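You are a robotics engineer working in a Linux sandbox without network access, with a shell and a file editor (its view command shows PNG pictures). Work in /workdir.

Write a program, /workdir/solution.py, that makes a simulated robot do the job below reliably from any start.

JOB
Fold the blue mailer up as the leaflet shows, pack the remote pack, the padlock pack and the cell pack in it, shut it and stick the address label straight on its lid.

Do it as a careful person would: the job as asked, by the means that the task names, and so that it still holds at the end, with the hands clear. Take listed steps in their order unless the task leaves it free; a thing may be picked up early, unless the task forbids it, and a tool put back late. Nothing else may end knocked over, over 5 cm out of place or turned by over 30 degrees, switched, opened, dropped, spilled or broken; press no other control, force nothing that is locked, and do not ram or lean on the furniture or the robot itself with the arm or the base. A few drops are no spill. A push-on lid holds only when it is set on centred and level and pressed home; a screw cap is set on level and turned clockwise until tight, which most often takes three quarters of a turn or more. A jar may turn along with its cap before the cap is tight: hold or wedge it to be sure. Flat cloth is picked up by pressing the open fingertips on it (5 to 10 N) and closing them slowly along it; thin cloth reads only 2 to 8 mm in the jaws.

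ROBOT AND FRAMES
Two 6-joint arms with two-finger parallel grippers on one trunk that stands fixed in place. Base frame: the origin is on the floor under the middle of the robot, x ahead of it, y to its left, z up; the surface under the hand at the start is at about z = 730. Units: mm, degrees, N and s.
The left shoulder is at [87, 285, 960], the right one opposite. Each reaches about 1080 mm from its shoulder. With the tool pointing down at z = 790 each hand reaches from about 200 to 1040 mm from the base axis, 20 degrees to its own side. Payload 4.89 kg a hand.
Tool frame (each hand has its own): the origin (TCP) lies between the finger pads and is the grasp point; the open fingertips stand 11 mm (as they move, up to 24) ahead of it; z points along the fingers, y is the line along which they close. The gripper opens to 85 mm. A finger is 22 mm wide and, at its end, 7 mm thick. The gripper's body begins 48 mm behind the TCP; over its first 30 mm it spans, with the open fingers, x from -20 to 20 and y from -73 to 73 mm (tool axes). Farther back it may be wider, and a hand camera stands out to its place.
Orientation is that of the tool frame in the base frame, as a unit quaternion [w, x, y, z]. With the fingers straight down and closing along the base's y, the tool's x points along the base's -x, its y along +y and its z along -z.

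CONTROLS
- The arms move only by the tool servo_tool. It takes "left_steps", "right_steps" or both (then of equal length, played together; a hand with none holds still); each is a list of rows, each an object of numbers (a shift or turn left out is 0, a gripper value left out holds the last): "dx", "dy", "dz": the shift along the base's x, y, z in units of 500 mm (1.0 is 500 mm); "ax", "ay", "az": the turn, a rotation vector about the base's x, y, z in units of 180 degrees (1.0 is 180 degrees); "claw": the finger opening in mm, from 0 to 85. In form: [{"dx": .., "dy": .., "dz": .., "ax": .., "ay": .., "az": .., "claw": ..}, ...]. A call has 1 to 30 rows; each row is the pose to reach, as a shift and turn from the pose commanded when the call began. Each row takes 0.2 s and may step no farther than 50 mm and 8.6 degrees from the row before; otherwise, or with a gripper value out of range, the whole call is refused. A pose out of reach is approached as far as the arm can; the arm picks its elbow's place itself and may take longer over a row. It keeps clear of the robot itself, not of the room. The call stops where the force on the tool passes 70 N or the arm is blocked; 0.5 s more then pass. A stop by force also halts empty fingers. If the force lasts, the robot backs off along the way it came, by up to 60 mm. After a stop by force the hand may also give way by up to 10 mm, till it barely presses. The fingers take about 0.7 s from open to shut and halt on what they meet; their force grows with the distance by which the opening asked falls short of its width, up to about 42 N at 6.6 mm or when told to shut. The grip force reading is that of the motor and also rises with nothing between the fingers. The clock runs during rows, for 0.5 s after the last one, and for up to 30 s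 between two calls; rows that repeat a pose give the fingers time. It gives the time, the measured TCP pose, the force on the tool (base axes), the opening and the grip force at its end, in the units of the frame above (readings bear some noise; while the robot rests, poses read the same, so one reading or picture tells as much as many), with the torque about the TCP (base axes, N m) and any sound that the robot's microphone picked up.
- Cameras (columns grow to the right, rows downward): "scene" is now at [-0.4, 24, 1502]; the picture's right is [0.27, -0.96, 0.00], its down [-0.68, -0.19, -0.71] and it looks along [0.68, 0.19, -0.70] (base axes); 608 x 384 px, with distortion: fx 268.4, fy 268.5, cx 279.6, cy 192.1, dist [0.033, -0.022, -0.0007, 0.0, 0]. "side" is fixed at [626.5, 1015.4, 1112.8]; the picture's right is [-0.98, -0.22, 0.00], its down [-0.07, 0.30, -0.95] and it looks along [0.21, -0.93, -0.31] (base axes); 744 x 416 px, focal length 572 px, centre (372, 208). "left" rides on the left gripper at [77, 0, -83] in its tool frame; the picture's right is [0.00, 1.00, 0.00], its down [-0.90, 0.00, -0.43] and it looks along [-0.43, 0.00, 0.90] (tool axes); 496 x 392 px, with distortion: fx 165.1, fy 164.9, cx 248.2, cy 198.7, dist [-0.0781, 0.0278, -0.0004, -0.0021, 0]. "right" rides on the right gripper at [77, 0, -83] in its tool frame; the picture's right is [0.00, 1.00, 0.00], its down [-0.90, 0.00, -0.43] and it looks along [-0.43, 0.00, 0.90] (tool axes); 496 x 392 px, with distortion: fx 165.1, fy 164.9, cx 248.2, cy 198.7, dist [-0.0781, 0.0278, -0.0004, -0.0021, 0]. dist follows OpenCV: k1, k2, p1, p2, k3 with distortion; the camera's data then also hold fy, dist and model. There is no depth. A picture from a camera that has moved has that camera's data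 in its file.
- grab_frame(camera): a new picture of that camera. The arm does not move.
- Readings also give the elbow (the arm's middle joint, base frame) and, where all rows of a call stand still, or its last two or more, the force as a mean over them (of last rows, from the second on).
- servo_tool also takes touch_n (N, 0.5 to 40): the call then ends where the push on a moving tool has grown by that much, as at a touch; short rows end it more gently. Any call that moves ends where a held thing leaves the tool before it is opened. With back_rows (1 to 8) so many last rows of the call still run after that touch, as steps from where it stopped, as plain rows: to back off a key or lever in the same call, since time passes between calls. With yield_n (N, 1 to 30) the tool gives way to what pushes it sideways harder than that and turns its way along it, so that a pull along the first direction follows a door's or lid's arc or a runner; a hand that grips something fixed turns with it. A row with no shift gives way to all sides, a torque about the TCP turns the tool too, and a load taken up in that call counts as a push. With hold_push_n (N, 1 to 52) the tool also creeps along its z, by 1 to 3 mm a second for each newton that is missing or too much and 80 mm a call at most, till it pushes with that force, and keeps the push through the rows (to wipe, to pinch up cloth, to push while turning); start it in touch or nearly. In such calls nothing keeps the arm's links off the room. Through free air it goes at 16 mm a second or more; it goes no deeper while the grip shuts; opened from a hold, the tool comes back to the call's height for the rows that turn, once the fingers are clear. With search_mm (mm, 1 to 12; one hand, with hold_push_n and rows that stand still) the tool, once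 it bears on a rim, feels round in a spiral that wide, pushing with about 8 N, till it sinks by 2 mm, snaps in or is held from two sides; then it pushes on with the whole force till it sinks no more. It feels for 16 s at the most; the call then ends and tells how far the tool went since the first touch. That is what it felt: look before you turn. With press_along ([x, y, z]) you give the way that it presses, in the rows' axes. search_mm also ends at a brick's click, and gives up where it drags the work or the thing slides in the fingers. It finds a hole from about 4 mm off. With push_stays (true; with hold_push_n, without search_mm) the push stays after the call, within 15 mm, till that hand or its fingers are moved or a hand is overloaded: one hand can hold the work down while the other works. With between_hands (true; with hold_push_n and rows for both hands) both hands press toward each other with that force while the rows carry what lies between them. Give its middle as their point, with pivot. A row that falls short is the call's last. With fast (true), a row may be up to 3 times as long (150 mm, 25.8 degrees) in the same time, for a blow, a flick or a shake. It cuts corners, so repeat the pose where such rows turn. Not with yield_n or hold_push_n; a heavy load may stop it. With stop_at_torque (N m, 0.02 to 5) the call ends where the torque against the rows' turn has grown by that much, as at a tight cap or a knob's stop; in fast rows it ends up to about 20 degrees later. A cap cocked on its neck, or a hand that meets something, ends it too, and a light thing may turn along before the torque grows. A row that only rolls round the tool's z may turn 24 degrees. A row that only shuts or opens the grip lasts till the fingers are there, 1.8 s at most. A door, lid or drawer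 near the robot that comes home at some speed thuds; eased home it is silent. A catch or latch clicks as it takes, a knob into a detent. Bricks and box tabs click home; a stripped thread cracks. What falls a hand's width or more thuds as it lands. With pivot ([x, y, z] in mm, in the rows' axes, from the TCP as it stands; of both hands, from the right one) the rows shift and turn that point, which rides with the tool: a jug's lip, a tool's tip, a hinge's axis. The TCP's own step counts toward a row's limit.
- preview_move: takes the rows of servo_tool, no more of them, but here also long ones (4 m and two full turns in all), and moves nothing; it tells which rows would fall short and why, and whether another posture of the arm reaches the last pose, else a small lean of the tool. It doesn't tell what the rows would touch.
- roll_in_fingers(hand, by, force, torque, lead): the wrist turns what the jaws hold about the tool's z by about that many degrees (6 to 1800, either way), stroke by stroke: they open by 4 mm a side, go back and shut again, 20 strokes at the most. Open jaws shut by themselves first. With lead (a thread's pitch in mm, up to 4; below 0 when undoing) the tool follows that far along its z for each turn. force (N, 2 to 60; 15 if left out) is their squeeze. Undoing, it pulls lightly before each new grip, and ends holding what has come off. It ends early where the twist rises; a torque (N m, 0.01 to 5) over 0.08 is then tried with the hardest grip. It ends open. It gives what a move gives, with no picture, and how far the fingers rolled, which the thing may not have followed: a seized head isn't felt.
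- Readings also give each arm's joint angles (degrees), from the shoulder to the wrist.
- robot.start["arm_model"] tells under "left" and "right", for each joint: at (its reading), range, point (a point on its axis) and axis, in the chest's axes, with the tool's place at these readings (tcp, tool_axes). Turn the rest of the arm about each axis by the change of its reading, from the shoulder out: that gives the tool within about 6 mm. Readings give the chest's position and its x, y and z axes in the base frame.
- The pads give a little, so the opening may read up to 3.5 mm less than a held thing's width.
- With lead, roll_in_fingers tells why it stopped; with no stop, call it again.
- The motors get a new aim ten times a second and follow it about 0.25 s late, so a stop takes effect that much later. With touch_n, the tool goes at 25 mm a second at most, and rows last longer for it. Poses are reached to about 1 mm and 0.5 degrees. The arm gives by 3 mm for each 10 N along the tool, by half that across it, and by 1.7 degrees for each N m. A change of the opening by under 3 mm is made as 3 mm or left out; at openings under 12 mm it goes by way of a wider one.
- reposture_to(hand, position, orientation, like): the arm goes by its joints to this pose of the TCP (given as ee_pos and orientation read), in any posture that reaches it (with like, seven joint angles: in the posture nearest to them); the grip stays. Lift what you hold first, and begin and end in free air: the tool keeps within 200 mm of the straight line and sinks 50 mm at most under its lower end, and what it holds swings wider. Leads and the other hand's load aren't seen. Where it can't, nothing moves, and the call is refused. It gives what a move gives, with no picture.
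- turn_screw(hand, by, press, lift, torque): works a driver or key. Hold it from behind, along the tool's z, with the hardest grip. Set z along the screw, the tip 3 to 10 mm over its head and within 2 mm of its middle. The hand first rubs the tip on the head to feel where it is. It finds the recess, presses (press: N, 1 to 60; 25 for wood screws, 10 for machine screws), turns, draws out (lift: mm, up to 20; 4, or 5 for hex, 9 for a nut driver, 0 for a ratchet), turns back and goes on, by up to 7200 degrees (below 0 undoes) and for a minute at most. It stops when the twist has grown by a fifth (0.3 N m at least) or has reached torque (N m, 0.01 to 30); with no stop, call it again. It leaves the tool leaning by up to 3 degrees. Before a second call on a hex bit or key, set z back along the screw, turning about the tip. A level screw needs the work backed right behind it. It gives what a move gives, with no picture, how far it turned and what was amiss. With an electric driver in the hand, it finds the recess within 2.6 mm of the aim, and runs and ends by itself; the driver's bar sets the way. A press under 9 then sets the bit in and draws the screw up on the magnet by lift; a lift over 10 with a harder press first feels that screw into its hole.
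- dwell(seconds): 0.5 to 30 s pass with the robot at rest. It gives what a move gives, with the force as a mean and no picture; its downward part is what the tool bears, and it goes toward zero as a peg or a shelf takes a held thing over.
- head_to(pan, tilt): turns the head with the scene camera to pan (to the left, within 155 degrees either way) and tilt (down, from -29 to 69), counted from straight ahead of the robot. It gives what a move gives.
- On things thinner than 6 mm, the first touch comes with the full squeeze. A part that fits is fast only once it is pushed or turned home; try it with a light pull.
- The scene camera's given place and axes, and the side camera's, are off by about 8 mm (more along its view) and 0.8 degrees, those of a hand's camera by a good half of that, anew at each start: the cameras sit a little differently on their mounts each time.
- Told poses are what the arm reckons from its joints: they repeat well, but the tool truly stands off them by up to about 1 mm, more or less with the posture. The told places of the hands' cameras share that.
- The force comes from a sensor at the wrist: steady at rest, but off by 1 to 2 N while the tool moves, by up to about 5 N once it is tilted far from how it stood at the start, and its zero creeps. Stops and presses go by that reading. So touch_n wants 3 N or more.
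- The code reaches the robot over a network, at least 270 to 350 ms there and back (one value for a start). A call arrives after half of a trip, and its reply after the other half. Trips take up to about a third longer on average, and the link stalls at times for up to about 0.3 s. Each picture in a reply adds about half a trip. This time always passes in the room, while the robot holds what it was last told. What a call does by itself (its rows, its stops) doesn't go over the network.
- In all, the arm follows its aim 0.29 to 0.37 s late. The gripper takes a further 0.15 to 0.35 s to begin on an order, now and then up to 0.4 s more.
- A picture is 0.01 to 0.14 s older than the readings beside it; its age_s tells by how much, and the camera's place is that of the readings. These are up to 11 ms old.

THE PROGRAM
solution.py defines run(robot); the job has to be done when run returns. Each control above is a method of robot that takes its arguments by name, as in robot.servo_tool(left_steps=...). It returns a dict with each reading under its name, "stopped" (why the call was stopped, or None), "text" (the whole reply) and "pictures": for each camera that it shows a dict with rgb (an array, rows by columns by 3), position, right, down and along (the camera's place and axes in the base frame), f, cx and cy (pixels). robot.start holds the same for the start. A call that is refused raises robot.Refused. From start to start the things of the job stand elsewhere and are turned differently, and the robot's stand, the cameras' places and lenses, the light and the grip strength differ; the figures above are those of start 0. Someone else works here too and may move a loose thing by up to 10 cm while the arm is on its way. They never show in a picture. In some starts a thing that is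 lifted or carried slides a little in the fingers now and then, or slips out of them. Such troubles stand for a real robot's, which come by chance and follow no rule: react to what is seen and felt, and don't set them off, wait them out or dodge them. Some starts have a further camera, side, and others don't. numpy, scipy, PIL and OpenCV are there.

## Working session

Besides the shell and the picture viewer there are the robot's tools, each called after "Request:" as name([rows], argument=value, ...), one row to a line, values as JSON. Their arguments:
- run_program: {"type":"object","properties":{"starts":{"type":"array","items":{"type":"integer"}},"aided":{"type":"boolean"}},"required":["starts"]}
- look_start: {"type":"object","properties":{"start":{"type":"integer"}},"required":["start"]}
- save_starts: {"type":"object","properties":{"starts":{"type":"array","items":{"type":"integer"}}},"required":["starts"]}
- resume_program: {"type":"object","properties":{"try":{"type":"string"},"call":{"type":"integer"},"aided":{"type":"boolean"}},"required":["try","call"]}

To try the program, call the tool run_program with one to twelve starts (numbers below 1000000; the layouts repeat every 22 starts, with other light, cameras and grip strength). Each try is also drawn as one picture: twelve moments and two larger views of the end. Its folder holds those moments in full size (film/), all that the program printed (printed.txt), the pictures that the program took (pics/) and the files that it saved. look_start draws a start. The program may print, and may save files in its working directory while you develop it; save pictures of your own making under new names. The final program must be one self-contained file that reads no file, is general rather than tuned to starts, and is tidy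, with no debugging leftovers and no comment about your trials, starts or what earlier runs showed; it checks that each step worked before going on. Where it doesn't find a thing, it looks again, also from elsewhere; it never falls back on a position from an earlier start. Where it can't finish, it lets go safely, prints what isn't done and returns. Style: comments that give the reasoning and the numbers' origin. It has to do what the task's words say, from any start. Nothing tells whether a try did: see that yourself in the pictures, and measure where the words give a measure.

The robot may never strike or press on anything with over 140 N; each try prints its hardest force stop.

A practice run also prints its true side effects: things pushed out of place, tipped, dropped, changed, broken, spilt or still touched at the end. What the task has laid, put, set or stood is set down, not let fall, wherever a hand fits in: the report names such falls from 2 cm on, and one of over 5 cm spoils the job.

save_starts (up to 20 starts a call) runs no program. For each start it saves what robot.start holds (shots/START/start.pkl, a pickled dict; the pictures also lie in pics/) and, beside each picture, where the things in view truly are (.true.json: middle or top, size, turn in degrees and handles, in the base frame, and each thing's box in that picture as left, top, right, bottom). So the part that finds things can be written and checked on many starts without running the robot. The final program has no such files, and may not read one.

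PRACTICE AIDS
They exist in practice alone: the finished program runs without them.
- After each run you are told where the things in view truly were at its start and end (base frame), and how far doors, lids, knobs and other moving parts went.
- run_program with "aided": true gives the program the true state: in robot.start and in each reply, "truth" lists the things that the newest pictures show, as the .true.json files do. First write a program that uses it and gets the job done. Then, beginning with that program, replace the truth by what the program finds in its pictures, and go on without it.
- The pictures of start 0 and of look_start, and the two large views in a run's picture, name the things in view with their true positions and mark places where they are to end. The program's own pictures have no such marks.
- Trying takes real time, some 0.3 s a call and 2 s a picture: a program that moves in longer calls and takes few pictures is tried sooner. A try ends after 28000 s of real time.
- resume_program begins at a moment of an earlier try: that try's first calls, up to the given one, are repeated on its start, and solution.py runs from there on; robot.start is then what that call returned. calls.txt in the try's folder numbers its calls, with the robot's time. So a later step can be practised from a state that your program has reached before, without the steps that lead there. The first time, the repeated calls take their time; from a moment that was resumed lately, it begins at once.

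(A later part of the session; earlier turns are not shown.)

```bash
cd /workdir; cat p/6_pack.py
```

```text
# ---------------------------------------------------------------- packing

# Across the mailer, where each pack is set down and where it is then pushed to. The fingers' links keep the
# hand from the side walls. The outer packs end within 70 mm of the middle, as the wings come down at 77.5.
BERTHS = {'remote pack': (28, 47), 'padlock pack': (-28, -50), 'cell pack': (-3, -3)}
LOW, HIGH = 26, 78      # a carried pack's foot: over the other packs, over the mailer's rim
TILT = 12               # the hand leans this far toward the robot, to clear the raised lid

# Where the right hand passes lower than a pack's top while it folds (u0, u1, v0, v1)
LANES = ((-42, 20, -320, -220), (-30, 100, -258, -100), (100, 195, -275, -100))


def overhead(pose):
    """The pose raised over the tall things, and drawn in, as a stretched arm has no height to spare."""
    p, R, opening = pose
    rise = max(0, TABLE + 150 - p[2])
    return p + rise * np.r_[-R[:2, 2], 1], R, opening


class Grasp:
    """A way to hold a pack: the hand is turned against its length by a multiple of 90 degrees and tilted
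    about the closing line, which keeps the pads flat on its sides. With a skew, the hand comes down turned
    by that much more, and the shutting fingers turn the light pack square to them."""

    def __init__(self, name, hand, turn, tilt, skew=0):
        self.name, self.hand, self.turn, self.tilt, self.skew = name, hand, turn, tilt, skew
        self.width = PACKS[name][0].size[turn % 180 == 0]
        self.span = (self.width + 22 * sind(abs(skew))) / cosd(skew)    # what the 22 mm wide fingers have to pass
        self.open, self.shut = min(self.span + 14, 85), self.width - 2.5    # the lightest grip that the jaws have

    def pose(self, state, opening, lift=0, back=0):
        """With the fingers' lowest corner 4 mm over the pack's foot; `back` withdraws along the fingers."""
        return Frame(state).tip((0, 0, 4 + 11 * sind(self.tilt) + lift), rz(self.turn) @ ry(-self.tilt) @ DOWN, opening,
                                (0, 0, back))

    def squared(self, state):
        return {**state, 'yaw': state['yaw'] + self.skew}

    def suits(self, state):
        """Whether the jaws open wide enough, and the camera stays more or less on the robot's side."""
        return self.span < 78 and abs(wrap(state['yaw'] + self.turn + self.skew)) <= 110

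    def facing(self, state):
        """A pack lies the same when turned half round: the one of the two states that turns the hand less."""
        return {**state, 'yaw': wrap(state['yaw'] + self.turn, 180) - self.turn}

    def approach(self, state):
        return [self.pose(state, self.open, 25, 45), self.pose(state, self.open, 25), self.pose(state, self.open)]


class Packing:
    """Moving the packs out of the blank's way, and later into the mailer."""

    def __init__(self, scene, folding):
        self.scene, self.arms, self.folding = scene, scene.arms, folding
        self.taken = None       # the cells that the folding will need
        self.folded = False
        self.bumped = set()     # (pack, turn of the hand) for the grasps that met something
        self.parked = {}        # for each pack that was moved aside: by which hand, and where to
        self.begun = set()      # the packs that have been over the mailer

    # ---- planning

    def choose_home(self):
        """Pick the work place: the front wall over the table's edge, the middle far enough out for the left elbow,
        and, of the places that both hands reach, the one where the blank meets the least."""
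        scene, table = self.scene, self.scene.table
        options = []
        for y in (215, 200, 230, 185, 245):
            home = table.frame.state(max(75, 690 - table.edge), y - table.frame.p[1])
            swept = np.any([table.under(MAILER, state, 8) for state in sliding(scene.box, home, 8)], axis=0)
            options.append((np.sum(swept & table.tall) // 30, len(options), home, swept))
        for _, _, scene.home, swept in sorted(options, key=lambda option: option[:2]):
            frame, name = Frame(scene.home), next(iter(PACKS))
            grasp = Grasp(name, RIGHT, 0, TILT)
            if (self.arms.reaches(RIGHT, [grasp.pose(frame.state(5, BERTHS[name][0]), grasp.shut, HIGH)])
                    and self.arms.reaches(LEFT, [fork(frame, -134, z, 50) for z in (90, 20)])):
                break
        u, v, _ = np.moveaxis(frame.local(table.cells), -1, 0)
        self.taken = np.any([swept] + [(u0 < u) & (u < u1) & (v0 < v) & (v < v1) for u0, u1, v0, v1 in LANES], axis=0)

    def others(self, name, margin=0):
        table = self.scene.table
        return np.any([table.under(PACKS[other][0], state, margin) for other, state in self.scene.packs.items()
                       if other != name] + [np.zeros_like(table.tall)], axis=0)

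    def gaps(self, name, poses, box):
        """How near each point of a hand that goes through these poses comes to the tall things (80 mm at most),
        the other packs and, if its state is given, the folded mailer with its raised lid. The packs' places are
        known three times as well as the rest, so a millimetre from them counts as three."""
        table = self.scene.table
        poses = poses[:1] + [pose for a, b in zip(poses, poses[1:]) for pose in between(a, b, rows_needed(a, b, 15, 8))]
        points = np.vstack([hand_points(pose) for pose in poses])
        height = points[:, 2] - TABLE
        gaps = [np.maximum(table.distance(table.tall, points), height - 80),
                3 * np.maximum(table.distance(self.others(name), points), height - 18)]
        if box:
            u, v, w = Frame(box).local(points).T
            gaps += [np.max([abs(u) - 55, abs(v) - 97, w - 67], axis=0),
                     np.max([abs(u - 56) - 12, abs(v) - 140, w - 225], axis=0)]
        return np.min(gaps, axis=0)

    def route(self, grasp, state, box):
        """The poses that carry a pack low from where it lies to the mailer's right side, round the lid."""
        frame = Frame(box)
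        u, v, _ = frame.local(placed(state)[1])
        stops = [frame.state(min(u, 190), -235), frame.state(20, -225)] if u > 60 else []
        stops = [grasp.facing(stop) for stop in stops + [frame.state(5, -165)]]
        return [grasp.pose(stop, grasp.shut, LOW) for stop in [state] + stops]

    def parked_by(self, name):
        """The hand that set a pack where it now lies, if any."""
        hand, place = self.parked.get(name, (None, None))
        return hand if hand and apart(place, self.scene.packs[name]) < 12 else None

    def packing_grasp(self, name, state, box, margin):
        """The grasp that takes a pack from here straight into the mailer, if there is one."""
        for turn in sorted((0, 180), key=lambda turn: abs(wrap(state['yaw'] + turn))):
            grasp = Grasp(name, RIGHT, turn, TILT)
            if (grasp.suits(state) and (name, turn) not in self.bumped
                    and self.gaps(name, grasp.approach(state) + self.route(grasp, state, box), box).min() > margin
                    and self.arms.reaches(RIGHT, grasp.approach(state))):
                return grasp
        return None

    def any_grasps(self, name, state):
        """The grasps that can be made here, the roomiest and plainest first. A steeper tilt reaches farther.
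        The left hand helps once, and only till the lid is up, which is then in the way of its forearm."""
        options, hands = [], (RIGHT,) if self.folded or self.parked_by(name) else (RIGHT, LEFT)
        for tilt, turn, skew, hand in product((TILT, 25, 35, 44), (0, 180, 90, -90), (0, -20, 20), hands):
            grasp = Grasp(name, hand, turn, tilt, skew)
            if grasp.suits(state) and (name, turn) not in self.bumped:
                way = grasp.approach(grasp.squared(state))
                want = np.maximum(18 - self.gaps(name, way, self.folded and self.scene.box), 0)
                cost = want.max() + 5 * want.mean() + tilt / 8 + abs(skew) / 8 + 4 * (hand == LEFT) + (turn % 180 > 0)
                options.append((cost, grasp, way))
        for _, grasp, way in sorted(options, key=lambda option: option[0]):
            if self.arms.reaches(grasp.hand, [overhead(way[0])] + way):
                yield grasp

    def free_places(self, name, blocked, cost):
        """Up to eight states, the cheapest first, in which the pack would lie off the blocked cells with room for
        the fingers. It may overhang the table's edge by 10 mm; to lie on a lead costs dearly."""
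        table, (length, width, _) = self.scene.table, PACKS[name][0].size
        blocked = blocked | table.tall | self.others(name, 8)
        leads = cv2.morphologyEx(np.uint8(table.low), cv2.MORPH_CLOSE, disc(30 / table.CELL))
        leads[:4] = 0       # that is the edge itself

        def costs(along_u, along_v):
            kernel = int(along_v / table.CELL) | 1, int(along_u / table.CELL) | 1
            on_blocked, on_leads = (cv2.boxFilter(np.float32(m), -1, kernel, normalize=False) for m in (blocked, leads))
            return np.where((on_blocked > .5) | (table.u[:, None] < along_u / 2 - 10), np.inf, cost + 15 * on_leads)
        field, places = np.array([costs(length, width + 28), costs(width + 28, length) + 20]), []
        while len(places) < 8 and np.isfinite(field.min()):
            k, i, j = np.unravel_index(np.argmin(field), field.shape)
            places.append((field[k, i, j], table.frame.state(table.u[i], table.v[j], 90 * k)))
            field[k, max(i - 15, 0):i + 16, max(j - 15, 0):j + 16] = np.inf
        return places

    def plan_parking(self, name):
        """A grasp, a carrying height and a place from which the pack can go straight into the mailer: mostly at
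        the table's edge, which is bare. The left hand doesn't reach that far, and only brings the pack nearer."""
        scene, table, state = self.scene, self.scene.table, self.scene.packs[name]
        box = self.folded and scene.box

        def from_place(x, y):
            return np.linalg.norm(table.cells[..., :2] - (x, y), axis=2)
        places = self.free_places(name, self.taken, table.u[:, None] + .3 * from_place(state['x'], state['y']))
        places = {RIGHT: [(cost, place) for cost, place in places
                          if self.packing_grasp(name, place, box or scene.home, 8)],
                  LEFT: self.free_places(name, table.under(MAILER, scene.box, 4), from_place(table.edge + 150, 0))}
        for grasp in self.any_grasps(name, state):
            for _, place in places[grasp.hand]:
                place = grasp.facing(place)
                for lift in (LOW, HIGH + 10):
                    way = [grasp.pose(s, grasp.shut, lift) for s in (grasp.squared(state), place)]
                    # Where the pack lies now, the grasp is as roomy as can be had; so only the rest is judged.
                    onward = between(*way, 6) + grasp.approach(place)[::-1]
                    if self.gaps(name, onward, box).min() > 3:
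                        if self.arms.reaches(grasp.hand, way + grasp.approach(place)):
                            return grasp, lift, place
                        break
        raise Trouble(f'there is no way to move the {name} aside')

    # ---- handling

    def seen_from_above(self, grasp):
        """Hover over a pack and measure it again. Returns whether it lay where it was thought to."""
        scene, name, hand = self.scene, grasp.name, grasp.hand
        before = scene.packs[name]
        hover = grasp.approach(grasp.squared(before))[0]
        # Glare may hide a pack from one side, so there are other sides to look from.
        others = [ROOM.tip((before['x'] - 30, before['y'], 130), ry(-20) @ rz(turn) @ DOWN, 85)
                  for turn in (0, 70, -70)]
        for pose in [hover] + others:
            if pose is hover or self.arms.reaches(hand, [pose]):
                self.travel(hand, pose)
                view = self.arms.view(hand)
                state, sure = max((scene.table.locate(*PACKS[name], [view], before, radius) for radius in (24, 120)),
                                  key=lambda t: t[1])
                if sure > .55:
                    scene.packs[name] = {**state, 'yaw': before['yaw'] + wrap(state['yaw'] - before['yaw'], 180)}
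                    if apart(scene.packs[name], before) < 12:
                        if pose is not hover:
                            self.travel(hand, hover)
                        return True
                    break
        else:
            self.travel(hand, REST[hand])
            scene.find_pack(name)
        self.bumped.clear()     # what the fingers met before tells nothing about the new place
        return False

    def travel(self, hand, pose):
        """Go over everything on the table, and round the raised lid, to a pose."""
        here = self.arms.aim[hand]
        way = [overhead(here), overhead(pose), pose]
        if self.folded and hand == RIGHT and max(self.scene.frame().local(p[0])[0] for p in (here, pose)) > 40:
            way.insert(1, self.scene.frame().tip((40, -260, 150), ry(-TILT) @ DOWN, pose[2]))
        self.arms.move(hand, way)

    @contextmanager
    def picked(self, grasp, lift, refuge):
        """Take a pack up. If the work with it goes wrong, it is set down at the refuge and not let fall."""
        arms, name, state = self.arms, grasp.name, grasp.squared(self.scene.packs[grasp.name])
        first, *way = grasp.approach(state)
        arms.move(grasp.hand, first, wait=1)
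        if arms.move(grasp.hand, way, step=5, touch_n=6):
            self.bumped.add((name, grasp.turn))
            raise Trouble(f'the fingers came down on something beside the {name}')
        self.bumped.clear()
        arms.move(grasp.hand, grasp.pose(state, grasp.shut), wait=3)
        if arms.width(grasp.hand) > grasp.span + 3:     # that is 7 degrees askew, or has something else with it
            raise Trouble(f'the {name} does not sit square in the jaws')
        try:
            self.carry(grasp, [grasp.pose(state, grasp.shut, lift)])
            yield
        except Trouble:
            if self.holds(grasp):
                (x, y, _), R = arms.measured(grasp.hand)
                above = grasp.pose(refuge, grasp.shut, HIGH)
                self.carry(grasp, [(vec(x, y, above[0][2]), R, grasp.shut), above, grasp.pose(refuge, grasp.shut, 12)])
                self.set_down(grasp, refuge)
                self.scene.packs[name] = refuge
            raise

    def holds(self, grasp):
        """Empty jaws reach the opening asked; a pack stops them about 2 mm short of it."""
        return self.arms.width(grasp.hand) > grasp.shut + .8

    def carry(self, grasp, way):
        self.arms.move(grasp.hand, way, step=25, loaded=True)
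        if not self.holds(grasp):
            raise Trouble(f'the {grasp.name} is not in the {NAME[grasp.hand]} hand')

    def set_down(self, grasp, state, narrow=False):
        """Lower till the pack stands, and let go. Returns whether it got all the way down.

        In the narrow gap between two packs there is no room for the fingers: they would wedge those two out under
        the lid's wings. There they stop just over them, and the pack slides down its last 15 mm by itself. A skewed
        grasp may have caught the pack corner to corner, so the fingers open from where they really are."""
        arms, (lift, play) = self.arms, (15, 3) if narrow else (-2, 7)
        opening = min(max(grasp.width, arms.width(grasp.hand)) + play, 85)
        touched = arms.move(grasp.hand, grasp.pose(state, grasp.shut, lift), step=4, touch_n=4, loaded=True)
        if touched and arms.tip(grasp.hand)[2] > Frame(state).p[2] + 4 + 11 * sind(grasp.tilt) + 10:
            return False
        arms.grip(grasp.hand, opening, wait=3)
        arms.move(grasp.hand, grasp.pose(state, opening, 30), step=12)
        return True

    def park(self, name):
        scene = self.scene
        grasp, lift, place = self.plan_parking(name)
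        self.travel(-grasp.hand, REST[-grasp.hand])
        if not self.seen_from_above(grasp):
            return
        with self.picked(grasp, lift, grasp.squared(scene.packs[name])):
            self.carry(grasp, [grasp.pose(place, grasp.shut, z) for z in (lift, 12)])
            if not self.set_down(grasp, place):
                raise Trouble(f'the {name} came down on something')
        scene.packs[name], self.parked[name] = place, (grasp.hand, place)
        self.travel(grasp.hand, REST[grasp.hand])

    def is_awkward(self, name):
        """Whether a pack lies in the blank's way (by more than a 7 mm corner), or could not be fetched once the lid
        is up. Where the right hand has parked it, it is neither."""
        scene, state = self.scene, self.scene.packs[name]
        return self.parked_by(name) != RIGHT and ((scene.table.under(PACKS[name][0], state) & self.taken).sum() > 12
                                                  or not self.packing_grasp(name, state, scene.home, 6))

    def make_room(self):
        scene = self.scene
        if not scene.home:
            self.choose_home()
        for _ in range(10):
            awkward = list(filter(self.is_awkward, PACKS))
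            if not awkward:
                break
            self.park(min(awkward, key=lambda name: scene.packs[name]['x']))
        else:
            raise Trouble('the packs could not be cleared out of the way')
        for hand in NAME:
            self.travel(hand, REST[hand])

    def seen_inside(self, name, v, radius=24):
        """A pack's place (u, v) in the mailer, looked for near v; None if it doesn't show there.
        The mailer is measured in the same picture, so that the camera's own error drops out."""
        scene = self.scene
        view = scene.view_from(RIGHT, scene.frame().tip((5, v / 2 - 15, 110), rx(8) @ ry(-TILT) @ DOWN, 85))
        box, share = scene.measure(scene.box, view, blueness(view), ())
        if share > .4:
            scene.box = box
        state, sure = scene.table.locate(*PACKS[name], [view], {**scene.frame().state(5, v), 'z': BOARD}, radius)
        u, v, _ = scene.frame().local(placed(state)[1])
        return (u, v) if sure > .3 and abs(u) < 35 and abs(v) < 72 else None

    def put_in(self, name):
        arms, scene = self.arms, self.scene
        for _ in range(5):
            grasp = self.packing_grasp(name, scene.packs[name], scene.box, 2)
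            if not grasp:
                self.park(name)
            elif self.seen_from_above(grasp):
                break
        else:
            raise Trouble(f'the {name} could not be taken')
        with self.picked(grasp, LOW, grasp.facing(scene.frame().state(5, -185))):
            self.carry(grasp, self.route(grasp, scene.packs[name], scene.box)[1:])
            scene.look(LEFT)
            gate, berth = ({**grasp.facing(scene.frame().state(5, v)), 'z': BOARD} for v in (-165, BERTHS[name][0]))
            self.begun.add(name)
            self.carry(grasp, [grasp.pose(s, grasp.shut, HIGH - BOARD) for s in (gate, berth)])
            if not self.set_down(grasp, berth, narrow=len(scene.packs) == 1):
                raise Trouble(f'the {name} caught on the way into the mailer')
        arms.move(RIGHT, grasp.pose(berth, grasp.width + 7, 80))

    def push_across(self, name, place):
        """Push a pack on to its berth with the shut fingers. The light mailer slides along by up to half of the
        way, so it takes a look after each push. Returns the place where the pack was last seen."""
        arms, goal = self.arms, BERTHS[name][1]
        way = np.sign(goal)
        reach = way * (PACKS[name][0].size[1] / 2 + 12.5)   # a finger's thickness at the height of a pack's top

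        def finger(v, z):       # leaning, its tapered back meets the pack 4 degrees askew; the turn makes that good
            return self.scene.frame().tip((np.clip(place[0], -5, 8), v, z), rz(4 * way) @ ry(-TILT) @ DOWN, 0)
        for _ in range(5):
            if not place or way * (goal - place[1]) < 2:
                break
            start = place[1] - reach - 4 * way
            if abs(start) > 45:     # the fingers' links would meet the wall
                break
            arms.move(RIGHT, [finger(start, 90), finger(start, 40)], wait=3)
            arms.move(RIGHT, finger(start, 10), step=10)
            arms.move(RIGHT, finger(goal - reach, 10), step=5, wait=1)
            arms.move(RIGHT, [finger(goal - 1.3 * reach, 10), finger(goal - 1.3 * reach, 90)])
            place = self.seen_inside(name, goal, 50)
        return place

    def step_aside(self):
        self.arms.move(RIGHT, self.scene.frame().tip((5, -170, 130), ry(-TILT) @ DOWN, 85))

    def stow(self, name):
        first, last = BERTHS[name]
        self.folded = True
        self.folding.bring_home()
        place = None
        if name in self.begun:      # it may have slipped out over the mailer, or caught on an earlier pack
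            self.step_aside()
            place = self.seen_inside(name, 0, 75)
            for other in BERTHS:
                if not place and other not in self.scene.packs:
                    self.push_across(other, self.seen_inside(other, BERTHS[other][1]))
            self.step_aside()
        if not place:
            self.put_in(name)
            place = self.seen_inside(name, first)
        if last != first:
            place = self.push_across(name, place)
        if not place:
            raise Trouble(f'the {name} does not show in the mailer')
        self.step_aside()
        del self.scene.packs[name]
```

```bash
cd /workdir; cat p/2_vision.py
```

```text
# ---------------------------------------------------------------- seeing

MOUNT_SPREAD = [4, 4, 8, .5, .5, .5]    # the task's figures for a hand camera's error (mm, degrees)


def sample(image, xy):
    """Bilinear look-up at an array of (column, row) places; places off the picture give NaN."""
    flat = np.float32(xy).reshape(-1, 2)
    n = len(flat)
    flat = np.resize(flat, (n // 1024 + 1, 1024, 2))       # remap takes no very long rows
    out = cv2.remap(image, flat, None, cv2.INTER_LINEAR, borderMode=cv2.BORDER_CONSTANT, borderValue=(np.nan,) * 4)
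    return out.reshape(-1, *image.shape[2:])[:n].reshape(xy.shape[:-1] + image.shape[2:])


class View:
    """One picture. `mount` is the error of the camera's told place (mm, degrees; camera axes)."""

    def __init__(self, camera, picture, mount):
        self.camera, self.mount = camera, mount
        self.rgb = np.float32(picture['rgb'])
        self.told = vec(*picture['position']), np.array([picture[k] for k in ('right', 'down', 'along')], float).T
        self.focal = vec(picture['f'], picture.get('fy', picture['f']))
        self.centre = vec(picture['cx'], picture['cy'])
        self.dist = picture.get('dist', [0] * 5)
        self.bright = self.rgb.max(axis=2)
        # A hand's own fingers fill its picture from 11 degrees under the middle on.
        self.fingers_row = self.centre[1] + .2 * self.focal[1] if camera in NAME.values() else np.inf

    def pose(self):
        p, R = self.told
        return p + R @ self.mount[:3], R @ Rotation.from_rotvec(np.radians(self.mount[3:])).as_matrix()

    def project(self, points):
        p, R = self.pose()
        q = (points - p) @ R
        x, y = (q[..., k] / np.maximum(q[..., 2], 1) for k in (0, 1))
        k1, k2, p1, p2, k3 = self.dist
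        r2 = np.minimum(x * x + y * y, 6)                   # the lens model only holds within the picture
        g = 1 + r2 * (k1 + r2 * (k2 + r2 * k3))
        return np.stack([x * g + 2 * p1 * x * y + p2 * (r2 + 2 * x * x),
                         y * g + p1 * (r2 + 2 * y * y) + 2 * p2 * x * y], -1) * self.focal + self.centre

    def at(self, image, points):
        """The image's values where these points show, NaN where they don't."""
        xy = self.project(points)
        xy[xy[..., 1] > self.fingers_row] = -9
        return sample(image, xy)

    def mask(self, faces):
        """Where these faces would show."""
        mask = np.zeros(self.bright.shape, np.uint8)
        for face, R, p in faces:
            xy = self.project(face.outline @ R.T + p + self.skin(face, R, p))
            cv2.fillPoly(mask, [np.int32(np.clip(xy, -4000, 4000) * 16)], 1, shift=4)
        return np.float32(mask)

    def skin(self, face, R, p):
        """From a board's middle to the side of it that the camera sees (its cut edges aren't blue)."""
        return R[:, 2] * np.sign(R[:, 2] @ (self.told[0] - p)) * face.thick / 2

    def rim_points(self, faces):
        return np.vstack([face.points @ R.T + p + self.skin(face, R, p) for face, R, p in faces])

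    def silhouette(self, faces):
        """Which rim points lie on the outline in this picture, their pixels and the outward normals there."""
        points = self.rim_points(faces)
        xy = self.project(points)
        tangent = self.project(points + np.vstack([face.along @ R.T for face, R, _ in faces])) - xy
        normal = tangent[:, ::-1] * (1, -1) / np.maximum(np.linalg.norm(tangent, axis=1), 1e-6)[:, None]
        mask = self.mask(faces)
        ahead, behind = (sum(sample(mask, xy + k * d * normal) for d in (1.7, 3, 4.5)) / 3 for k in (1, -1))
        index = np.flatnonzero((np.minimum(ahead, behind) < .1) & (np.maximum(ahead, behind) > .7))
        # Rims that show one behind the other are one edge: keep the outermost point in each 3 px square.
        index = index[np.argsort(-np.abs(ahead - behind)[index] + sample(mask, xy[index]), kind='stable')]
        index = np.sort(index[np.unique(xy[index] // 3, axis=0, return_index=True)[1]])
        return index, xy[index], (normal * np.sign(behind - ahead)[:, None])[index]


def steps_near(view, shade, xy, normal, reach, dim):
    """For each outline point, the nearest strong drop of `shade` along its normal: offsets (px) and
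    whether one was found. A drop to less than `dim` of the brightness is a black gripper in front
    of the thing, not its edge."""
    t = np.arange(-reach - 3, reach + 3.1, .5)
    line = xy[:, None] + t[:, None] * normal[:, None]
    level, bright = np.nan_to_num(sample(shade, line), nan=.5), np.nan_to_num(sample(view.bright, line))
    drop = level[:, 3:-9] - level[:, 9:-3]
    best = np.argmax(drop * (1 - .4 * np.abs(t[6:-6]) / reach), axis=1)
    rows = np.arange(len(xy))[:, None]
    window = level[rows, best[:, None] + np.arange(13)]
    inner, outer = window[:, :2].mean(axis=1), window[:, -2:].mean(axis=1)
    # The area under the normalised profile places the edge to a fraction of a pixel.
    filled = np.clip((window[:, 2:-2] - outer[:, None]) / np.maximum(inner - outer, 1e-3)[:, None], 0, 1)
    offset = t[best + 6] + (filled.sum(axis=1) - 4.5) * .5
    light = bright[rows, best[:, None] + vec(0, 12).astype(int)]
    return offset, (inner - outer > .35) & (inner > .6) & (light[:, 1] > dim * light[:, 0])


def fit(shape, state, views, shades, spread, mounts=(), reaches=(8, 5, 3, 2, 2), dim=.62):
    """Refine a state till the shape's outline lies on the edges in the views.

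    shades: one picture per view that is about 1 on the thing and 0 off it. spread: the keys of the state
    that are free, with how far each may be off. mounts: camera mount errors to refine along with it.
    Returns the state and the share of the outline that met an edge within a pixel."""
    keys, start = list(spread), dict(state)
    # The last unknown is how much blur and glare swell the thing on all sides (px).
    sigma = np.r_[[spread[k] for k in keys], MOUNT_SPREAD * len(mounts), .5]
    prior = np.r_[[start.get(k, 0) for k in keys], np.zeros(6 * len(mounts) + 1)]
    x = np.r_[prior[:len(keys)], np.ravel(mounts), 0]

    def apply(x):
        for i, mount in enumerate(mounts):
            mount[:] = x[len(keys) + 6 * i:][:6]
        return {**start, **dict(zip(keys, x))}

    share = 0.0
    for reach in reaches:
        faces, marks, total = shape.faces(apply(x)), [], 0
        for view, shade in zip(views, shades):
            index, xy, normal = view.silhouette(faces)
            offset, found = steps_near(view, shade, xy, normal, reach, dim)
            marks.append((view, index[found], (xy + offset[:, None] * normal)[found], normal[found]))
            total += len(index)

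        def misses(x):
            faces = shape.faces(apply(x))
            return np.concatenate([((view.project(view.rim_points(faces)[index]) - edge) * normal).sum(axis=1)
                                   for view, index, edge, normal in marks]) + x[-1]

        miss = misses(x)
        if len(miss) < 12:
            return apply(x), 0.0
        slope = np.stack([(misses(x + .05 * e) - miss) / .05 for e in np.eye(len(x))], axis=1)
        step = np.zeros(len(x))
        for _ in range(6):
            # Cauchy weights drop false edges; neighbouring points err together, hence only a quarter each.
            weight = .25 / (1 + ((miss + slope @ step) / (.3 * reach)) ** 2) ** 2
            step = -np.linalg.solve(slope.T @ (slope * weight[:, None]) + np.diag(sigma ** -2.),
                                    slope.T @ (weight * miss) + (x - prior) / sigma ** 2)
        x = x + step
        share = np.sum(np.abs(miss + slope @ step) < 1) / total
    return apply(x), share


def search(shape, state, views, shades, radius, turns):
    """The best place within `radius` mm of the state and at one of these turns from it: where the shade is
    high just inside the outline and low just outside it. Returns the state and that contrast (0 to 1)."""
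    pitch = max(3, radius / 20)
    grid = np.arange(-radius, radius + 1, pitch)
    shifts = np.stack([*np.meshgrid(grid, grid), np.zeros((len(grid),) * 2)], -1).reshape(-1, 1, 3)
    shades = [cv2.GaussianBlur(np.clip(shade, 0, 1), (0, 0), 1) for shade in shades]
    best = -1, state
    for turn in turns:
        turned = {**state, 'yaw': state['yaw'] + turn}
        faces, score, count = shape.faces(turned), np.zeros(len(shifts)), 1
        for view, shade in zip(views, shades):
            index, _, normal = view.silhouette(faces)
            every = len(index) // 70 + 1
            if len(index):
                xy = view.project(view.rim_points(faces)[index[::every]] + shifts)
                gap = normal[::every] * (2 + pitch / 3)
                score += np.nansum(sample(shade, xy - gap) - sample(shade, xy + gap), axis=1)
                count += len(gap)
        k = np.argmax(score)
        if score[k] / count > best[0]:
            best = score[k] / count, {**turned, 'x': state['x'] + shifts[k, 0, 0], 'y': state['y'] + shifts[k, 0, 1]}
    return best[1], best[0]


def gauge(state, view, shade, crease, angles):
    """The state with that one of the crease's angles at which the mailer covers the most blue and the least
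    else. The black grippers count for neither."""
    evidence = np.where(view.bright > 45, np.clip(shade, 0, 1) - .5, 0)
    tries = [{**state, crease: angle} for angle in angles]
    # Where blue shows against blue the picture tells nothing, and a pixel's worth per degree keeps the old angle.
    return max(tries, key=lambda t: (view.mask(MAILER.faces(t)) * evidence).sum() - .5 * abs(t[crease] - state[crease]))


def blueness(view):
    """About 1 on the mailer, whether lit or shaded, and 0 on the table; the table is warm and the board is
    the only large cold thing."""
    tint = (view.rgb[..., 2] - view.rgb[..., 0]) / (cv2.GaussianBlur(view.bright, (0, 0), 2) + 15)
    return np.float32((tint + .2) / .62)


def relative_colours(view, table):
    """The picture divided by the table's colour in it, which takes out the light's cast and strength."""
    seen = view.at(view.rgb, table.cells[::6, ::6]).reshape(-1, 3)
    seen = seen[np.isfinite(seen[:, 0])]
    wood = seen[(seen[:, 0] > 60) & (seen[:, 2] < .85 * seen[:, 0])]
    if len(wood) < 20:
        raise Trouble('no table in the picture')
    return cv2.split(view.rgb / np.median(wood, axis=0))


def shade_of(colour, view, table):
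    """About 1 on a thing of this colour and 0 elsewhere. Against the table's (1, 1, 1), white paper reads
    about (1.1, 1.3, 1.8), the yellow pack (1.1, 1.1, 0.5) and the green one (0.4, 1.0, 0.7)."""
    r, g, b = relative_colours(view, table)
    level = cv2.GaussianBlur(g, (0, 0), 1.5) + .1
    green = (g - r - 2 * np.maximum(b - g, 0)) / level / .45
    # In glare the yellow pack burns out in red and green alike, which the redder table does not.
    red8, green8, blue8 = cv2.split(view.rgb)
    burnt = np.clip(np.minimum.reduce([(red8 - 230) / 10, (green8 - red8 + 17) / 14, (green8 - blue8 - 15) / 20]), 0, 1)
    shade = {'white': np.minimum((b - r) / level / .35, (r - .4) / .6), 'green': green,
             'yellow': np.maximum((g - b) / level / .3 - 2 * np.maximum(green - .35, 0), burnt)}[colour]
    return np.float32(np.clip(shade, 0, 1.5))


def disc(radius):
    return cv2.getStructuringElement(cv2.MORPH_ELLIPSE, (2 * int(radius) + 1,) * 2)


def bare_wood(view, table):
    """The pixels that show the table's top. A grey case lit by the table has the wood's hue at a third of its
    brightness, so deep shadow has to count as a thing, and so has a thin dark line."""
    r, g, b = (cv2.GaussianBlur(c, (0, 0), .7) for c in relative_colours(view, table))
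    dark = np.maximum(.45, .7 * cv2.morphologyEx(g, cv2.MORPH_CLOSE, disc(3)))
    wood = (np.abs(b - r) < .22 * g) & (np.abs(g - r) < .17 * g) & (g > dark)
    # In strong light wood burns out to any pale colour. Unlike a pale thing, it does so by degrees: so a bright,
    # smooth patch that has the wood's colour in some part is wood all over.
    rough = np.max([cv2.morphologyEx(cv2.GaussianBlur(c, (0, 0), .8), cv2.MORPH_GRADIENT, disc(1)) for c in (r, g, b)],
                   axis=0)
    _, patch = cv2.connectedComponents(np.uint8((rough < .04) & (np.minimum(r, g) > .9)), connectivity=4)
    share = np.bincount(patch.ravel(), wood.ravel()) / np.bincount(patch.ravel())
    return wood | ((patch > 0) & (share[patch] > .05))


class Table:
    """The table seen from above, in cells of 2 mm: its front edge and what lies on it."""

    CELL = 2.0

    def __init__(self, views, blank):
        self.edge, self.yaw = self.front_edge(views, blank)
        self.frame = Frame(dict(x=self.edge, y=blank['y'], yaw=self.yaw))
        # As deep as the arms reach, and wide enough for everything that lies round the blank.
        self.u, self.v = np.arange(0, 470, self.CELL), np.arange(-720, 420, self.CELL)
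        u, v = np.meshgrid(self.u, self.v, indexing='ij')
        self.cells = np.stack([u, v, 0 * u], -1) @ self.frame.R.T + self.frame.p

    @staticmethod
    def front_edge(views, blank):
        """The line in front of the blank's middle at which the yellow of the top ends: its x and its turn."""
        x, y = np.meshgrid(np.arange(blank['x'] - 260, blank['x'] - 30), np.arange(-330, 300, 6.), indexing='ij')
        best = -np.inf, None
        for yaw in np.arange(-8, 8.1, .5):
            points = np.stack([x - y * sind(yaw), y + blank['y'], 0 * x + TABLE], -1)
            yellow = np.array([view.at(view.rgb[..., 1] - view.rgb[..., 2], points) for view in views])
            rise = np.nan_to_num(np.clip(yellow[:, 6:] - yellow[:, :-6], -25, 25))
            # The mailer's own rim is such a rise too; leave out whatever is blue.
            rise[np.nan_to_num(np.minimum(yellow[:, 6:], yellow[:, :-6])) < -3] = 0
            score = cv2.GaussianBlur(rise.sum(axis=(0, 2))[:, None], (0, 0), 2).ravel()
            if score.max() > best[0]:
                best = score.max(), (x[np.argmax(score) + 3, 0], yaw)
        return best[1]

    def from_above(self, images, views, height=0):
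        """Each image's values over the cells, raised to this height."""
        return np.array([view.at(image, self.cells + (0, 0, height)) for image, view in zip(images, views)])

    def map(self, views, known):
        """Mark what is on the table besides the known (shape, state) things: `low` wherever the steepest view
        shows no bare wood, `tall` where that patch is wider than a lead's plug."""
        images = []
        for view in views:
            other = np.float32(~bare_wood(view, self))
            other[cv2.dilate(view.mask([f for shape, state in known for f in shape.faces(state)]), disc(3)) > 0] = -9
            images.append(other)
        values = self.from_above(images, views)
        slant = np.array([np.linalg.norm(self.cells - view.told[0], axis=2) / (view.told[0][2] - TABLE)
                          for view in views])
        steepest = np.take_along_axis(values, np.argmin(np.where(values >= 0, slant, 99), axis=0)[None], axis=0)[0]
        unseen = np.isnan(values).all(axis=0)
        self.low = (steepest > .45) | unseen
        solid = cv2.morphologyEx(np.uint8(self.low), cv2.MORPH_CLOSE, disc(4 / self.CELL))
        self.tall = cv2.morphologyEx(solid, cv2.MORPH_OPEN, disc(16 / self.CELL)) > 0

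    def under(self, shape, state, margin=0):
        """The cells that a thing covers, and so many mm round it."""
        mask = np.zeros(self.cells.shape[:2], np.uint8)
        for face, R, p in shape.faces(state):
            cv2.fillPoly(mask, [np.int32(np.round(self.index(face.outline @ R.T + p)[:, ::-1]))], 1)
        return cv2.dilate(mask, disc(margin / self.CELL)) > 0

    def index(self, points):
        return (((points - self.frame.p) @ self.frame.R)[..., :2] - (self.u[0], self.v[0])) / self.CELL

    def distance(self, mask, points):
        """How far each point is, seen from above, from the nearest marked cell."""
        field = np.minimum(cv2.distanceTransform(np.uint8(~mask), cv2.DIST_L2, 3), 1000) * self.CELL
        i, j = np.moveaxis(np.int32(np.clip(np.round(self.index(points)), 0, vec(*mask.shape) - 1)), -1, 0)
        return field[i, j]

    def find(self, block, colour, views, lifted=0):
        """Where on the whole table a block of this colour lies: its state and how sure that is (0 to 1)."""
        values = self.from_above([np.minimum(shade_of(colour, view, self), 1) for view in views], views,
                                 lifted + block.size[2])
        top = np.nansum(values, axis=0) / np.maximum(np.isfinite(values).sum(axis=0), 1.5)
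        # Blobs of about a pack's size; cables and plugs are too thin and the leaflet is too wide.
        blobs = cv2.GaussianBlur(top, (0, 0), 13 / self.CELL) - cv2.GaussianBlur(top, (0, 0), 45 / self.CELL)
        tries = []
        while len(tries) < 8 and not any(sure > .75 for _, sure in tries):
            spot = self.cells[np.unravel_index(np.argmax(blobs), blobs.shape)]
            blobs[np.linalg.norm(self.cells - spot, axis=2) < 45] = -1
            tries.append(self.locate(block, colour, views, dict(x=spot[0], y=spot[1], z=lifted, yaw=0), 21))
        return max(tries, key=lambda t: t[1])

    def locate(self, block, colour, views, state, radius):
        """The block's state within `radius` mm of this one, at any turn, and how sure that is (0 to 1)."""
        middle = placed(state)[1]
        views = [view for view in views if np.isfinite(view.at(view.bright, middle))]
        views = sorted(views, key=lambda view: np.linalg.norm(view.told[0] - middle))[:3]
        if not views:
            return state, 0.0
        # Closing by 10 mm fills in the print and the barcode sticker and leaves the outline as it is.
        shades = [cv2.morphologyEx(shade_of(colour, view, self), cv2.MORPH_CLOSE,
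                                   disc(1 + 10 * view.focal[0] / ((middle - view.told[0]) @ view.told[1][:, 2])))
                  for view in views]
        state, _ = search(block, state, views, shades, radius, range(-90, 90, 10))
        # Glare pales a colour, so take the thing's own level as 1.
        shades = [shade / np.float32(np.clip(np.percentile(np.r_[shade[view.mask(block.faces(state)) > 0], 0], 60),
                                             .5, 1.5)) for view, shade in zip(views, shades)]
        # The sides may be too dark to show their colour, so the top alone is tried as well.
        length, width, height = block.size
        lifted = state.get('z', 0)
        tries = [fit(shape, {**state, 'z': z}, views, shades, dict(x=15, y=15, yaw=15), reaches=(5, 3, 2, 2), dim=0)
                 for shape, z in ((block, lifted), (Block(length, width, 0), lifted + height))]
        state, share = max(tries, key=lambda t: t[1])
        return {**state, 'z': lifted, 'yaw': wrap(state['yaw'], 180)}, share


PACKS = {'remote pack': (Block(76, 46, 18), 'white'),       # sizes measured on the things
         'padlock pack': (Block(58, 40, 17), 'yellow'),
         'cell pack': (Block(54, 36, 16), 'green')}
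LABEL = Block(44, 89, 0)
FEEDER = 76.0       # height at which the feeder offers the label
```

```bash
cd /workdir; cat w/t37.py; echo -----; cat w/t38.py; echo -----; cat w/vt.py; echo ----; ls runs | tail -5; ls runs/083*; 
```

```text
exec(open('/workdir/w/vt.py').read())
from multiprocessing import Pool
M,t=pickle.load(open('/workdir/w/tb194.pk','rb')); tb=Table.__new__(Table); tb.__dict__.update(t); tb.frame=Frame(t['frame'])
def st(t,k=90): return dict(x=t['centre'][0],y=t['centre'][1],yaw=wrap(t['yaw']+k,180))
def one(d):
    n=int(d.split('start')[1]); T=truth(n); m=np.zeros(6); v=View('scene',pic(d+'/pics/000_scene.png'),m)
    _,sh=fit(MAILER,st(T['blue mailer']),[v],[blueness(v)],{},[m],reaches=(8,5,3,2,2)); out=[]
    for name in PACKS:
        if name not in T: continue
        s=st(T[name],0); g,sure=tb.locate(*PACKS[name],[v],{**s,'x':s['x']+7,'y':s['y']-7},24)
        out.append((n,name,sh,sure,g['x']-s['x'],g['y']-s['y'],wrap(g['yaw']-s['yaw'],180),s['x']))
    return out
D=sorted(sum((glob.glob(f'/workdir/runs/{r}_start*') for r in('047','054','060','064','070','075','083')),[]))
with Pool(2) as p: R=sum(p.map(one,D),[])
print('blank share',np.percentile([r[2] for r in R],[5,25,50]))
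for name in PACKS:
    A=np.array([r[3:] for r in R if r[1]==name]); ok=A[:,0]>.55; E=A[ok]
    print(name,len(A),'sure',ok.sum(),'mean',E[:,1:4].mean(0),'abs50',np.median(np.abs(E[:,1:4]),0),'abs90',np.percentile(np.abs(E[:,1:4]),90,0),'max',np.abs(E[:,1:4]).max(0))
-----
exec(open('/workdir/w/vt.py').read())
from multiprocessing import Pool
M,t=pickle.load(open('/workdir/w/tb194.pk','rb')); tb=Table.__new__(Table); tb.__dict__.update(t); tb.frame=Frame(t['frame'])
def st(t,k=90): return dict(x=t['centre'][0],y=t['centre'][1],yaw=wrap(t['yaw']+k,180))
def cal(d):
    n=int(d.split('start')[1]); T=truth(n); m=np.zeros(6); c=pic(d+'/pics/000_scene.png'); v=View('scene',c,m)
    fit(MAILER,st(T['blue mailer']),[v],[blueness(v)],{},[m],reaches=(8,5,3,2,2)); return c,m
d='/workdir/runs/083_start194'; c,m=cal(d)
for f in sorted(glob.glob(d+'/film/*'))[-3:]:
    v=View('scene',{**c,'rgb':cv2.imread(f)[:,:,::-1].copy()},m)
    for r in (24,120):
        g,sure=tb.locate(*PACKS['padlock pack'],[v],dict(x=617,y=-140,yaw=0),r); print(f[-11:],r,fs(g),round(sure,2))
def one(d):     # the last picture of a finished try: no pack lies on the table
    if 'labelled' not in open(d+'/printed.txt').read(): return []
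    c,m=cal(d); v=View('scene',{**c,'rgb':cv2.imread(sorted(glob.glob(d+'/film/*'))[-1])[:,:,::-1].copy()},m); rng=np.random.default_rng(int(d[-3:])); out=[]
    for k,name in enumerate(PACKS):
        for _ in range(3):
            s=dict(x=rng.uniform(610,1000),y=rng.uniform(-300,60),yaw=0)
            out.append((k,*[tb.locate(*PACKS[name],[v],s,r)[1] for r in(24,120)]))
    return out
D=sorted(sum((glob.glob(f'/workdir/runs/{r}_start*') for r in('064','070','075','083')),[]))
with Pool(2) as p: R=np.array(sum(p.map(one,D),[]))
for k,name in enumerate(PACKS):
    A=R[R[:,0]==k]; print(name,len(A),'false >.55:',(A[:,1:]>.55).sum(0),'>.7:',(A[:,1:]>.7).sum(0),'max',A[:,1:].max(0))
-----
import sys,json,glob,time; import numpy as np,cv2
np.set_printoptions(precision=2,suppress=True,linewidth=200)
for f in sorted(glob.glob('/workdir/p/[0-9]*.py')): exec(open(f).read())
def pic(f):
    c=json.load(open(f.replace('.png','.json'))); c['rgb']=cv2.imread(f)[:,:,::-1].copy(); return c
def truth(n):
    T={}
    for f in glob.glob(f'/workdir/shots/{n%22}/pics/*.true.json'):
        d=json.load(open(f)); d=d if isinstance(d,list) else d['things']
        for t in d: T[t['name']]=t
    return T
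def overlay(view,things,k=2):
    im=cv2.resize(np.uint8(view.rgb)[:,:,::-1],None,fx=k,fy=k,interpolation=cv2.INTER_CUBIC)
    for shape,state in things:
        i,xy,n=view.silhouette(shape.faces(state))
        for p in xy: cv2.circle(im,(int((p[0]+.5)*k),int((p[1]+.5)*k)),1,(0,0,255),-1)
    return im
def sheet(I,cols,f='/workdir/w/m.jpg'):
    h=max(i.shape[0] for i in I); w=max(i.shape[1] for i in I)
    I=[cv2.copyMakeBorder(i,0,h-i.shape[0],0,w-i.shape[1],0) for i in I]; I=I+[I[0]*0]*(-len(I)%cols)
    cv2.imwrite(f,np.vstack([np.hstack(I[i:i+cols]) for i in range(0,len(I),cols)]))
fs=lambda s:' '.join(f'{k if isinstance(k,str) else k[0]+"LR"[k[1]<0]}={v:.1f}' for k,v in s.items())
import pickle
def survey(n):
    V,T=pickle.load(open(f'/workdir/runs/030_start{n}/views.pk','rb')); M={'left':np.zeros(6),'right':np.zeros(6)}
    return [(t,View(c,p,M[c])) for t,c,p in V],T,M
SV=(3,7,10,11,14,17,19,21)

def crop(v,shape,st,k=4,r=45):
    c=v.project(placed(st)[1]+(0,0,8)); im=overlay(v,[(shape,st)],k); return cv2.getRectSubPix(im,(2*r*k,int(1.5*r*k)),tuple(map(float,(c+.5)*k)))

def pics(run):
    calls=[int(l.split()[0]) for l in open(f'/workdir/runs/{run}/calls.txt') if 'grab_frame' in l]
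    F=sorted((f for f in glob.glob(f'/workdir/runs/{run}/pics/*.png') if not f.split('/')[-1].startswith('000')),key=lambda f:int(f.split('/')[-1].split('_')[0]))
    return dict(zip(calls[::-1],F[::-1]))
def looks(run):
    P=pics(run); out={}
    for f in sorted(glob.glob(f'/workdir/runs/{run}/look*.pk')):
        n=int(re.findall(r'(\d+)\.pk',f)[0]); state,cam,mount,loose,tr=pickle.load(open(f,'rb')); out[n]=(View(cam,pic(P[n]),mount),state,loose,tr)
    return out
def boxcrop(v,st,k=3,w=210,h=170,things=None):
    xy=v.project(v.rim_points(MAILER.faces(st))); c=(xy.min(0)+xy.max(0))/2
    return cv2.getRectSubPix(overlay(v,things if things is not None else [(MAILER,st)],k),(w*k,h*k),tuple(map(float,(c+.5)*k)))
def table_of(run):
    D,n,T,A=pickle.load(open(f'/workdir/runs/{run}/state1.pk','rb')); t=D[0]['table']; tb=Table.__new__(Table); tb.__dict__.update(t); tb.frame=Frame(t['frame']); return tb
def sees(run):
    P=pics(run); out={}
    for f in sorted(glob.glob(f'/workdir/runs/{run}/see*.pk')):
        n=int(re.findall(r'(\d+)\.pk',f)[0]); name,state,cam,mount,radius,tr=pickle.load(open(f,'rb')); out[n]=(name,View(cam,pic(P[n]),mount),state,radius,tr)
    return out
----
083_start199
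083_start200
083_start201
083_start202
083_start203
runs/083_start192:
calls.txt
film
film.png
pics
printed.txt
solution.py

runs/083_start193:
calls.txt
film
film.png
pics
printed.txt
solution.py

runs/083_start194:
calls.txt
film
film.png
pics
printed.txt
solution.py

runs/083_start195:
calls.txt
film
film.png
pics
printed.txt
solution.py

runs/083_start196:
calls.txt
film
film.png
pics
printed.txt
solution.py

runs/083_start197:
calls.txt
film
film.png
pics
printed.txt
solution.py

runs/083_start198:
calls.txt
film
film.png
pics
printed.txt
solution.py

runs/083_start199:
calls.txt
film
film.png
pics
printed.txt
solution.py

runs/083_start200:
calls.txt
film
film.png
pics
printed.txt
solution.py

runs/083_start201:
calls.txt
film
film.png
pics
printed.txt
solution.py

runs/083_start202:
calls.txt
film
film.png
pics
printed.txt
solution.py

runs/083_start203:
calls.txt
film
film.png
pics
printed.txt
solution.py
```

```bash
cd /workdir; cat p/3_motion.py
```

```text
# ---------------------------------------------------------------- moving

def tip_ahead(opening):
    """How far the fingertips' ends stand ahead of the TCP: they swing on a 57.5 mm link, from 11 mm when
    open to 24 mm when shut."""
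    return np.sqrt(57.5 ** 2 - (opening / 2 - 5.5) ** 2) - 33


class Frame:
    """A thing's frame. Moves are written for a left side; with side=RIGHT they come out mirrored."""

    def __init__(self, state, side=LEFT):
        self.R, self.p = placed(state)
        self.flip = np.eye(3) if side == LEFT else MIRROR

    def tip(self, place, R, opening, at=(0, 0, 0)):
        """The pose (TCP, orientation, opening) that puts the point `at` at this place; `at` counts in
        tool axes from the middle between the fingertips' ends."""
        R = self.R @ self.flip @ R @ self.flip
        at = self.flip @ vec(*at) + vec(0, 0, tip_ahead(opening))
        return self.p + self.R @ self.flip @ vec(*place) - R @ at, R, opening

    def local(self, points):
        return (points - self.p) @ self.R @ self.flip

    def state(self, u, v, yaw=0):
        """The state of a thing that lies at this place in the frame."""
        x, y, _ = self.p + self.R @ self.flip @ vec(u, v, 0)
        return dict(x=x, y=y, yaw=bearing(self.R[:, 0]) + yaw)


ROOM = Frame(dict(x=0, y=0, yaw=0))     # base axes, with heights counted from the table


def apart(a, b):
    """How far two states differ, in mm at 100 mm from their middle."""
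    return np.hypot(a['x'] - b['x'], a['y'] - b['y']) + 100 * abs(np.radians(wrap(a['yaw'] - b['yaw'])))


def sliding(a, b, n=6, share=1.0):
    """n states along a straight slide from a on, for this share of the way to b."""
    return [{**a, **{k: a[k] + (b[k] - a[k]) * f for k in ('x', 'y', 'yaw')}} for f in np.linspace(0, share, n)]


def span(first, last, pitch):
    """Even steps from first to last, both included, at most `pitch` apart."""
    return np.linspace(first, last, int(np.ceil(abs(last - first) / pitch)) + 1)


def hand_points(pose):
    """Points on the outside of a hand: fingers, their links, the body and the camera."""
    p, R, opening = pose
    half, ends = opening / 2, tip_ahead(opening)
    edge = ((11, half + 7, ends), (11, half + 7, ends - 18), (14, half + 31, ends - 37), (14, 63 + half / 4, -65),
            (30, 30, -80), (35, 35, -180))
    edge = np.vstack([np.linspace(a, b, 4) for a, b in zip(edge, edge[1:])])
    camera = list(product((55, 80, 103), (-21, 0, 21), (-75, -100)))
    return np.vstack([edge * (k, j, 1) for k, j in product((1, -1), (1, 0, -1))] + [camera]) @ R.T + p


def lean_and_turn(R):
    """An orientation as a lean from straight down and a turn about the fingers. Going evenly in these
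    keeps the hand from sagging between two poses and its last joint from winding up."""
    axis = np.cross((0, 0, -1), R[:, 2])
    lean = axis / max(np.linalg.norm(axis), 1e-9) * np.arctan2(np.linalg.norm(axis), -R[2, 2])
    rest = Rotation.from_rotvec(-lean).as_matrix() @ R @ DOWN
    return np.r_[lean[:2], np.arctan2(rest[1, 0], rest[0, 0])]


def orientation(e):
    return Rotation.from_rotvec((e[0], e[1], 0)).as_matrix() @ rz(np.degrees(e[2])) @ DOWN


def angle_between(Ra, Rb):
    return np.degrees(np.arccos(np.clip((np.trace(Ra @ Rb.T) - 1) / 2, -1, 1)))


def between(a, b, n):
    """n poses that lead from pose a to pose b."""
    ea, eb = lean_and_turn(a[1]), lean_and_turn(b[1])
    return [(a[0] + (b[0] - a[0]) * f, orientation(ea + (eb - ea) * f), b[2]) for f in np.arange(1, n + 1) / n]


def rows_needed(a, b, step, turn):
    way = [a] + between(a, b, 8)
    angle = 8 * max(angle_between(p[1], q[1]) for p, q in zip(way, way[1:]))
    return int(max(1, np.ceil(np.linalg.norm(b[0] - a[0]) / step), np.ceil(angle / turn)))


def as_row(pose, origin):
    shift = (pose[0] - origin[0]) / 500
    turn = Rotation.from_matrix(pose[1] @ origin[1].T).as_rotvec() / np.pi
    return dict(zip(('dx', 'dy', 'dz', 'ax', 'ay', 'az', 'claw'), map(float, (*shift, *turn, pose[2]))))


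class Arms:
    """The two hands, moved through absolute poses."""

    def __init__(self, robot):
        self.robot, self.reply, self.clicks = robot, robot.start, 0
        self.aim = {hand: (*self.measured(hand), float(np.clip(self.width(hand), 0, 85))) for hand in NAME}
        self.mounts = {'left': np.zeros(6), 'right': np.zeros(6), 'scene': np.zeros(6)}

    def measured(self, hand):
        w, x, y, z = self.reply[NAME[hand] + '_orientation']
        return vec(*self.reply[NAME[hand] + '_ee_pos']), Rotation.from_quat([x, y, z, w]).as_matrix()

    def width(self, hand):
        return self.reply[NAME[hand] + '_grip_width']

    def force(self, hand):
        return vec(*self.reply[NAME[hand] + '_contact_force'])

    def tip(self, hand):
        p, R = self.measured(hand)
        return p + R[:, 2] * tip_ahead(np.clip(self.width(hand), 0, 85))

    def note(self, reply):
        self.reply = reply
        self.clicks += 'click' in reply['text']

    def resync(self, hands):
        for hand in hands:
            self.aim[hand] = (*self.measured(hand), self.aim[hand][2])

    def move(self, hand, way, other=None, step=45, turn=8, wait=0, loaded=False, **options):
        """Lead a hand through a pose or a list of poses, and the other hand with it if given. A row lasts
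        0.2 s and goes at most `step` mm and `turn` degrees; the last pose is held for `wait` more rows.
        Returns whether an asked-for touch ended the move."""
        ways = {h: [w] if isinstance(w, tuple) else list(w) for h, w in ((hand, way), (-hand, other)) if w}
        rows = {h: [self.aim[h]] for h in ways}
        for k in range(max(map(len, ways.values()))):
            goal = {h: w[min(k, len(w) - 1)] for h, w in ways.items()}
            n = max(rows_needed(rows[h][-1], goal[h], step, turn) for h in ways)
            for h in ways:
                rows[h] += between(rows[h][-1], goal[h], n)
        rows = {h: r[1:] + r[-1:] * wait for h, r in rows.items()}
        while rows[hand]:
            steps = {NAME[h] + '_steps': [as_row(pose, self.aim[h]) for pose in r[:30]] for h, r in rows.items()}
            self.note(self.robot.servo_tool(**steps, **options))
            done, stopped = len(rows[hand][:30]), self.reply['stopped']
            if stopped:
                done = min(done, int((re.findall(r'row (\d+)', stopped) or [done])[0]))
            for h in rows:
                self.aim[h] = rows[h][done - 1]
            if 'out of reach' in self.reply['text']:
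                self.resync(NAME if stopped else rows)
                raise Trouble('a pose was out of reach')
            if 'hold_push_n' in options:
                self.resync(rows)
            if not stopped:
                rows = {h: r[done:] for h, r in rows.items()}
                continue
            self.resync(NAME)       # a stop puts both hands' aims where they stand
            if 'left the tool' not in stopped:
                if 'touch_n' in options:
                    return True
                raise Trouble(stopped)
            if loaded:
                raise Trouble(f'something slipped out of the {NAME[hand]} hand')
            # Board that bends away between the jaws also counts as having left them; the steps judge that
            # by the opening and by eye. So go on, from where the hands are.
            rows = {h: between(self.aim[h], r[done - 1], 2) + r[done:] for h, r in rows.items()}
        return False

    def reaches(self, hand, poses):
        """Whether the hand could go through these poses, turning to the first the way that `move` would."""
        rows = [as_row(pose, self.aim[hand]) for pose in between(self.aim[hand], poses[0], 3) + poses[1:]]
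        return 'fall short' not in self.robot.preview_move(**{NAME[hand] + '_steps': rows})['text']

    def lift_off(self, hand, pose):
        """End a press. The arm gave under it, so only in free air does it show where the robot aims the hand."""
        self.move(hand, pose, wait=2)
        self.resync([hand])

    def grip(self, hand, opening, wait=2):
        """Change only the opening."""
        self.move(hand, (*self.aim[hand][:2], opening), wait=wait)

    def dwell(self, seconds):
        self.note(self.robot.dwell(seconds=seconds))

    def view(self, hand):
        camera = NAME.get(hand, 'scene')
        return View(camera, self.robot.grab_frame(camera=camera)['pictures'][camera], self.mounts[camera])
```

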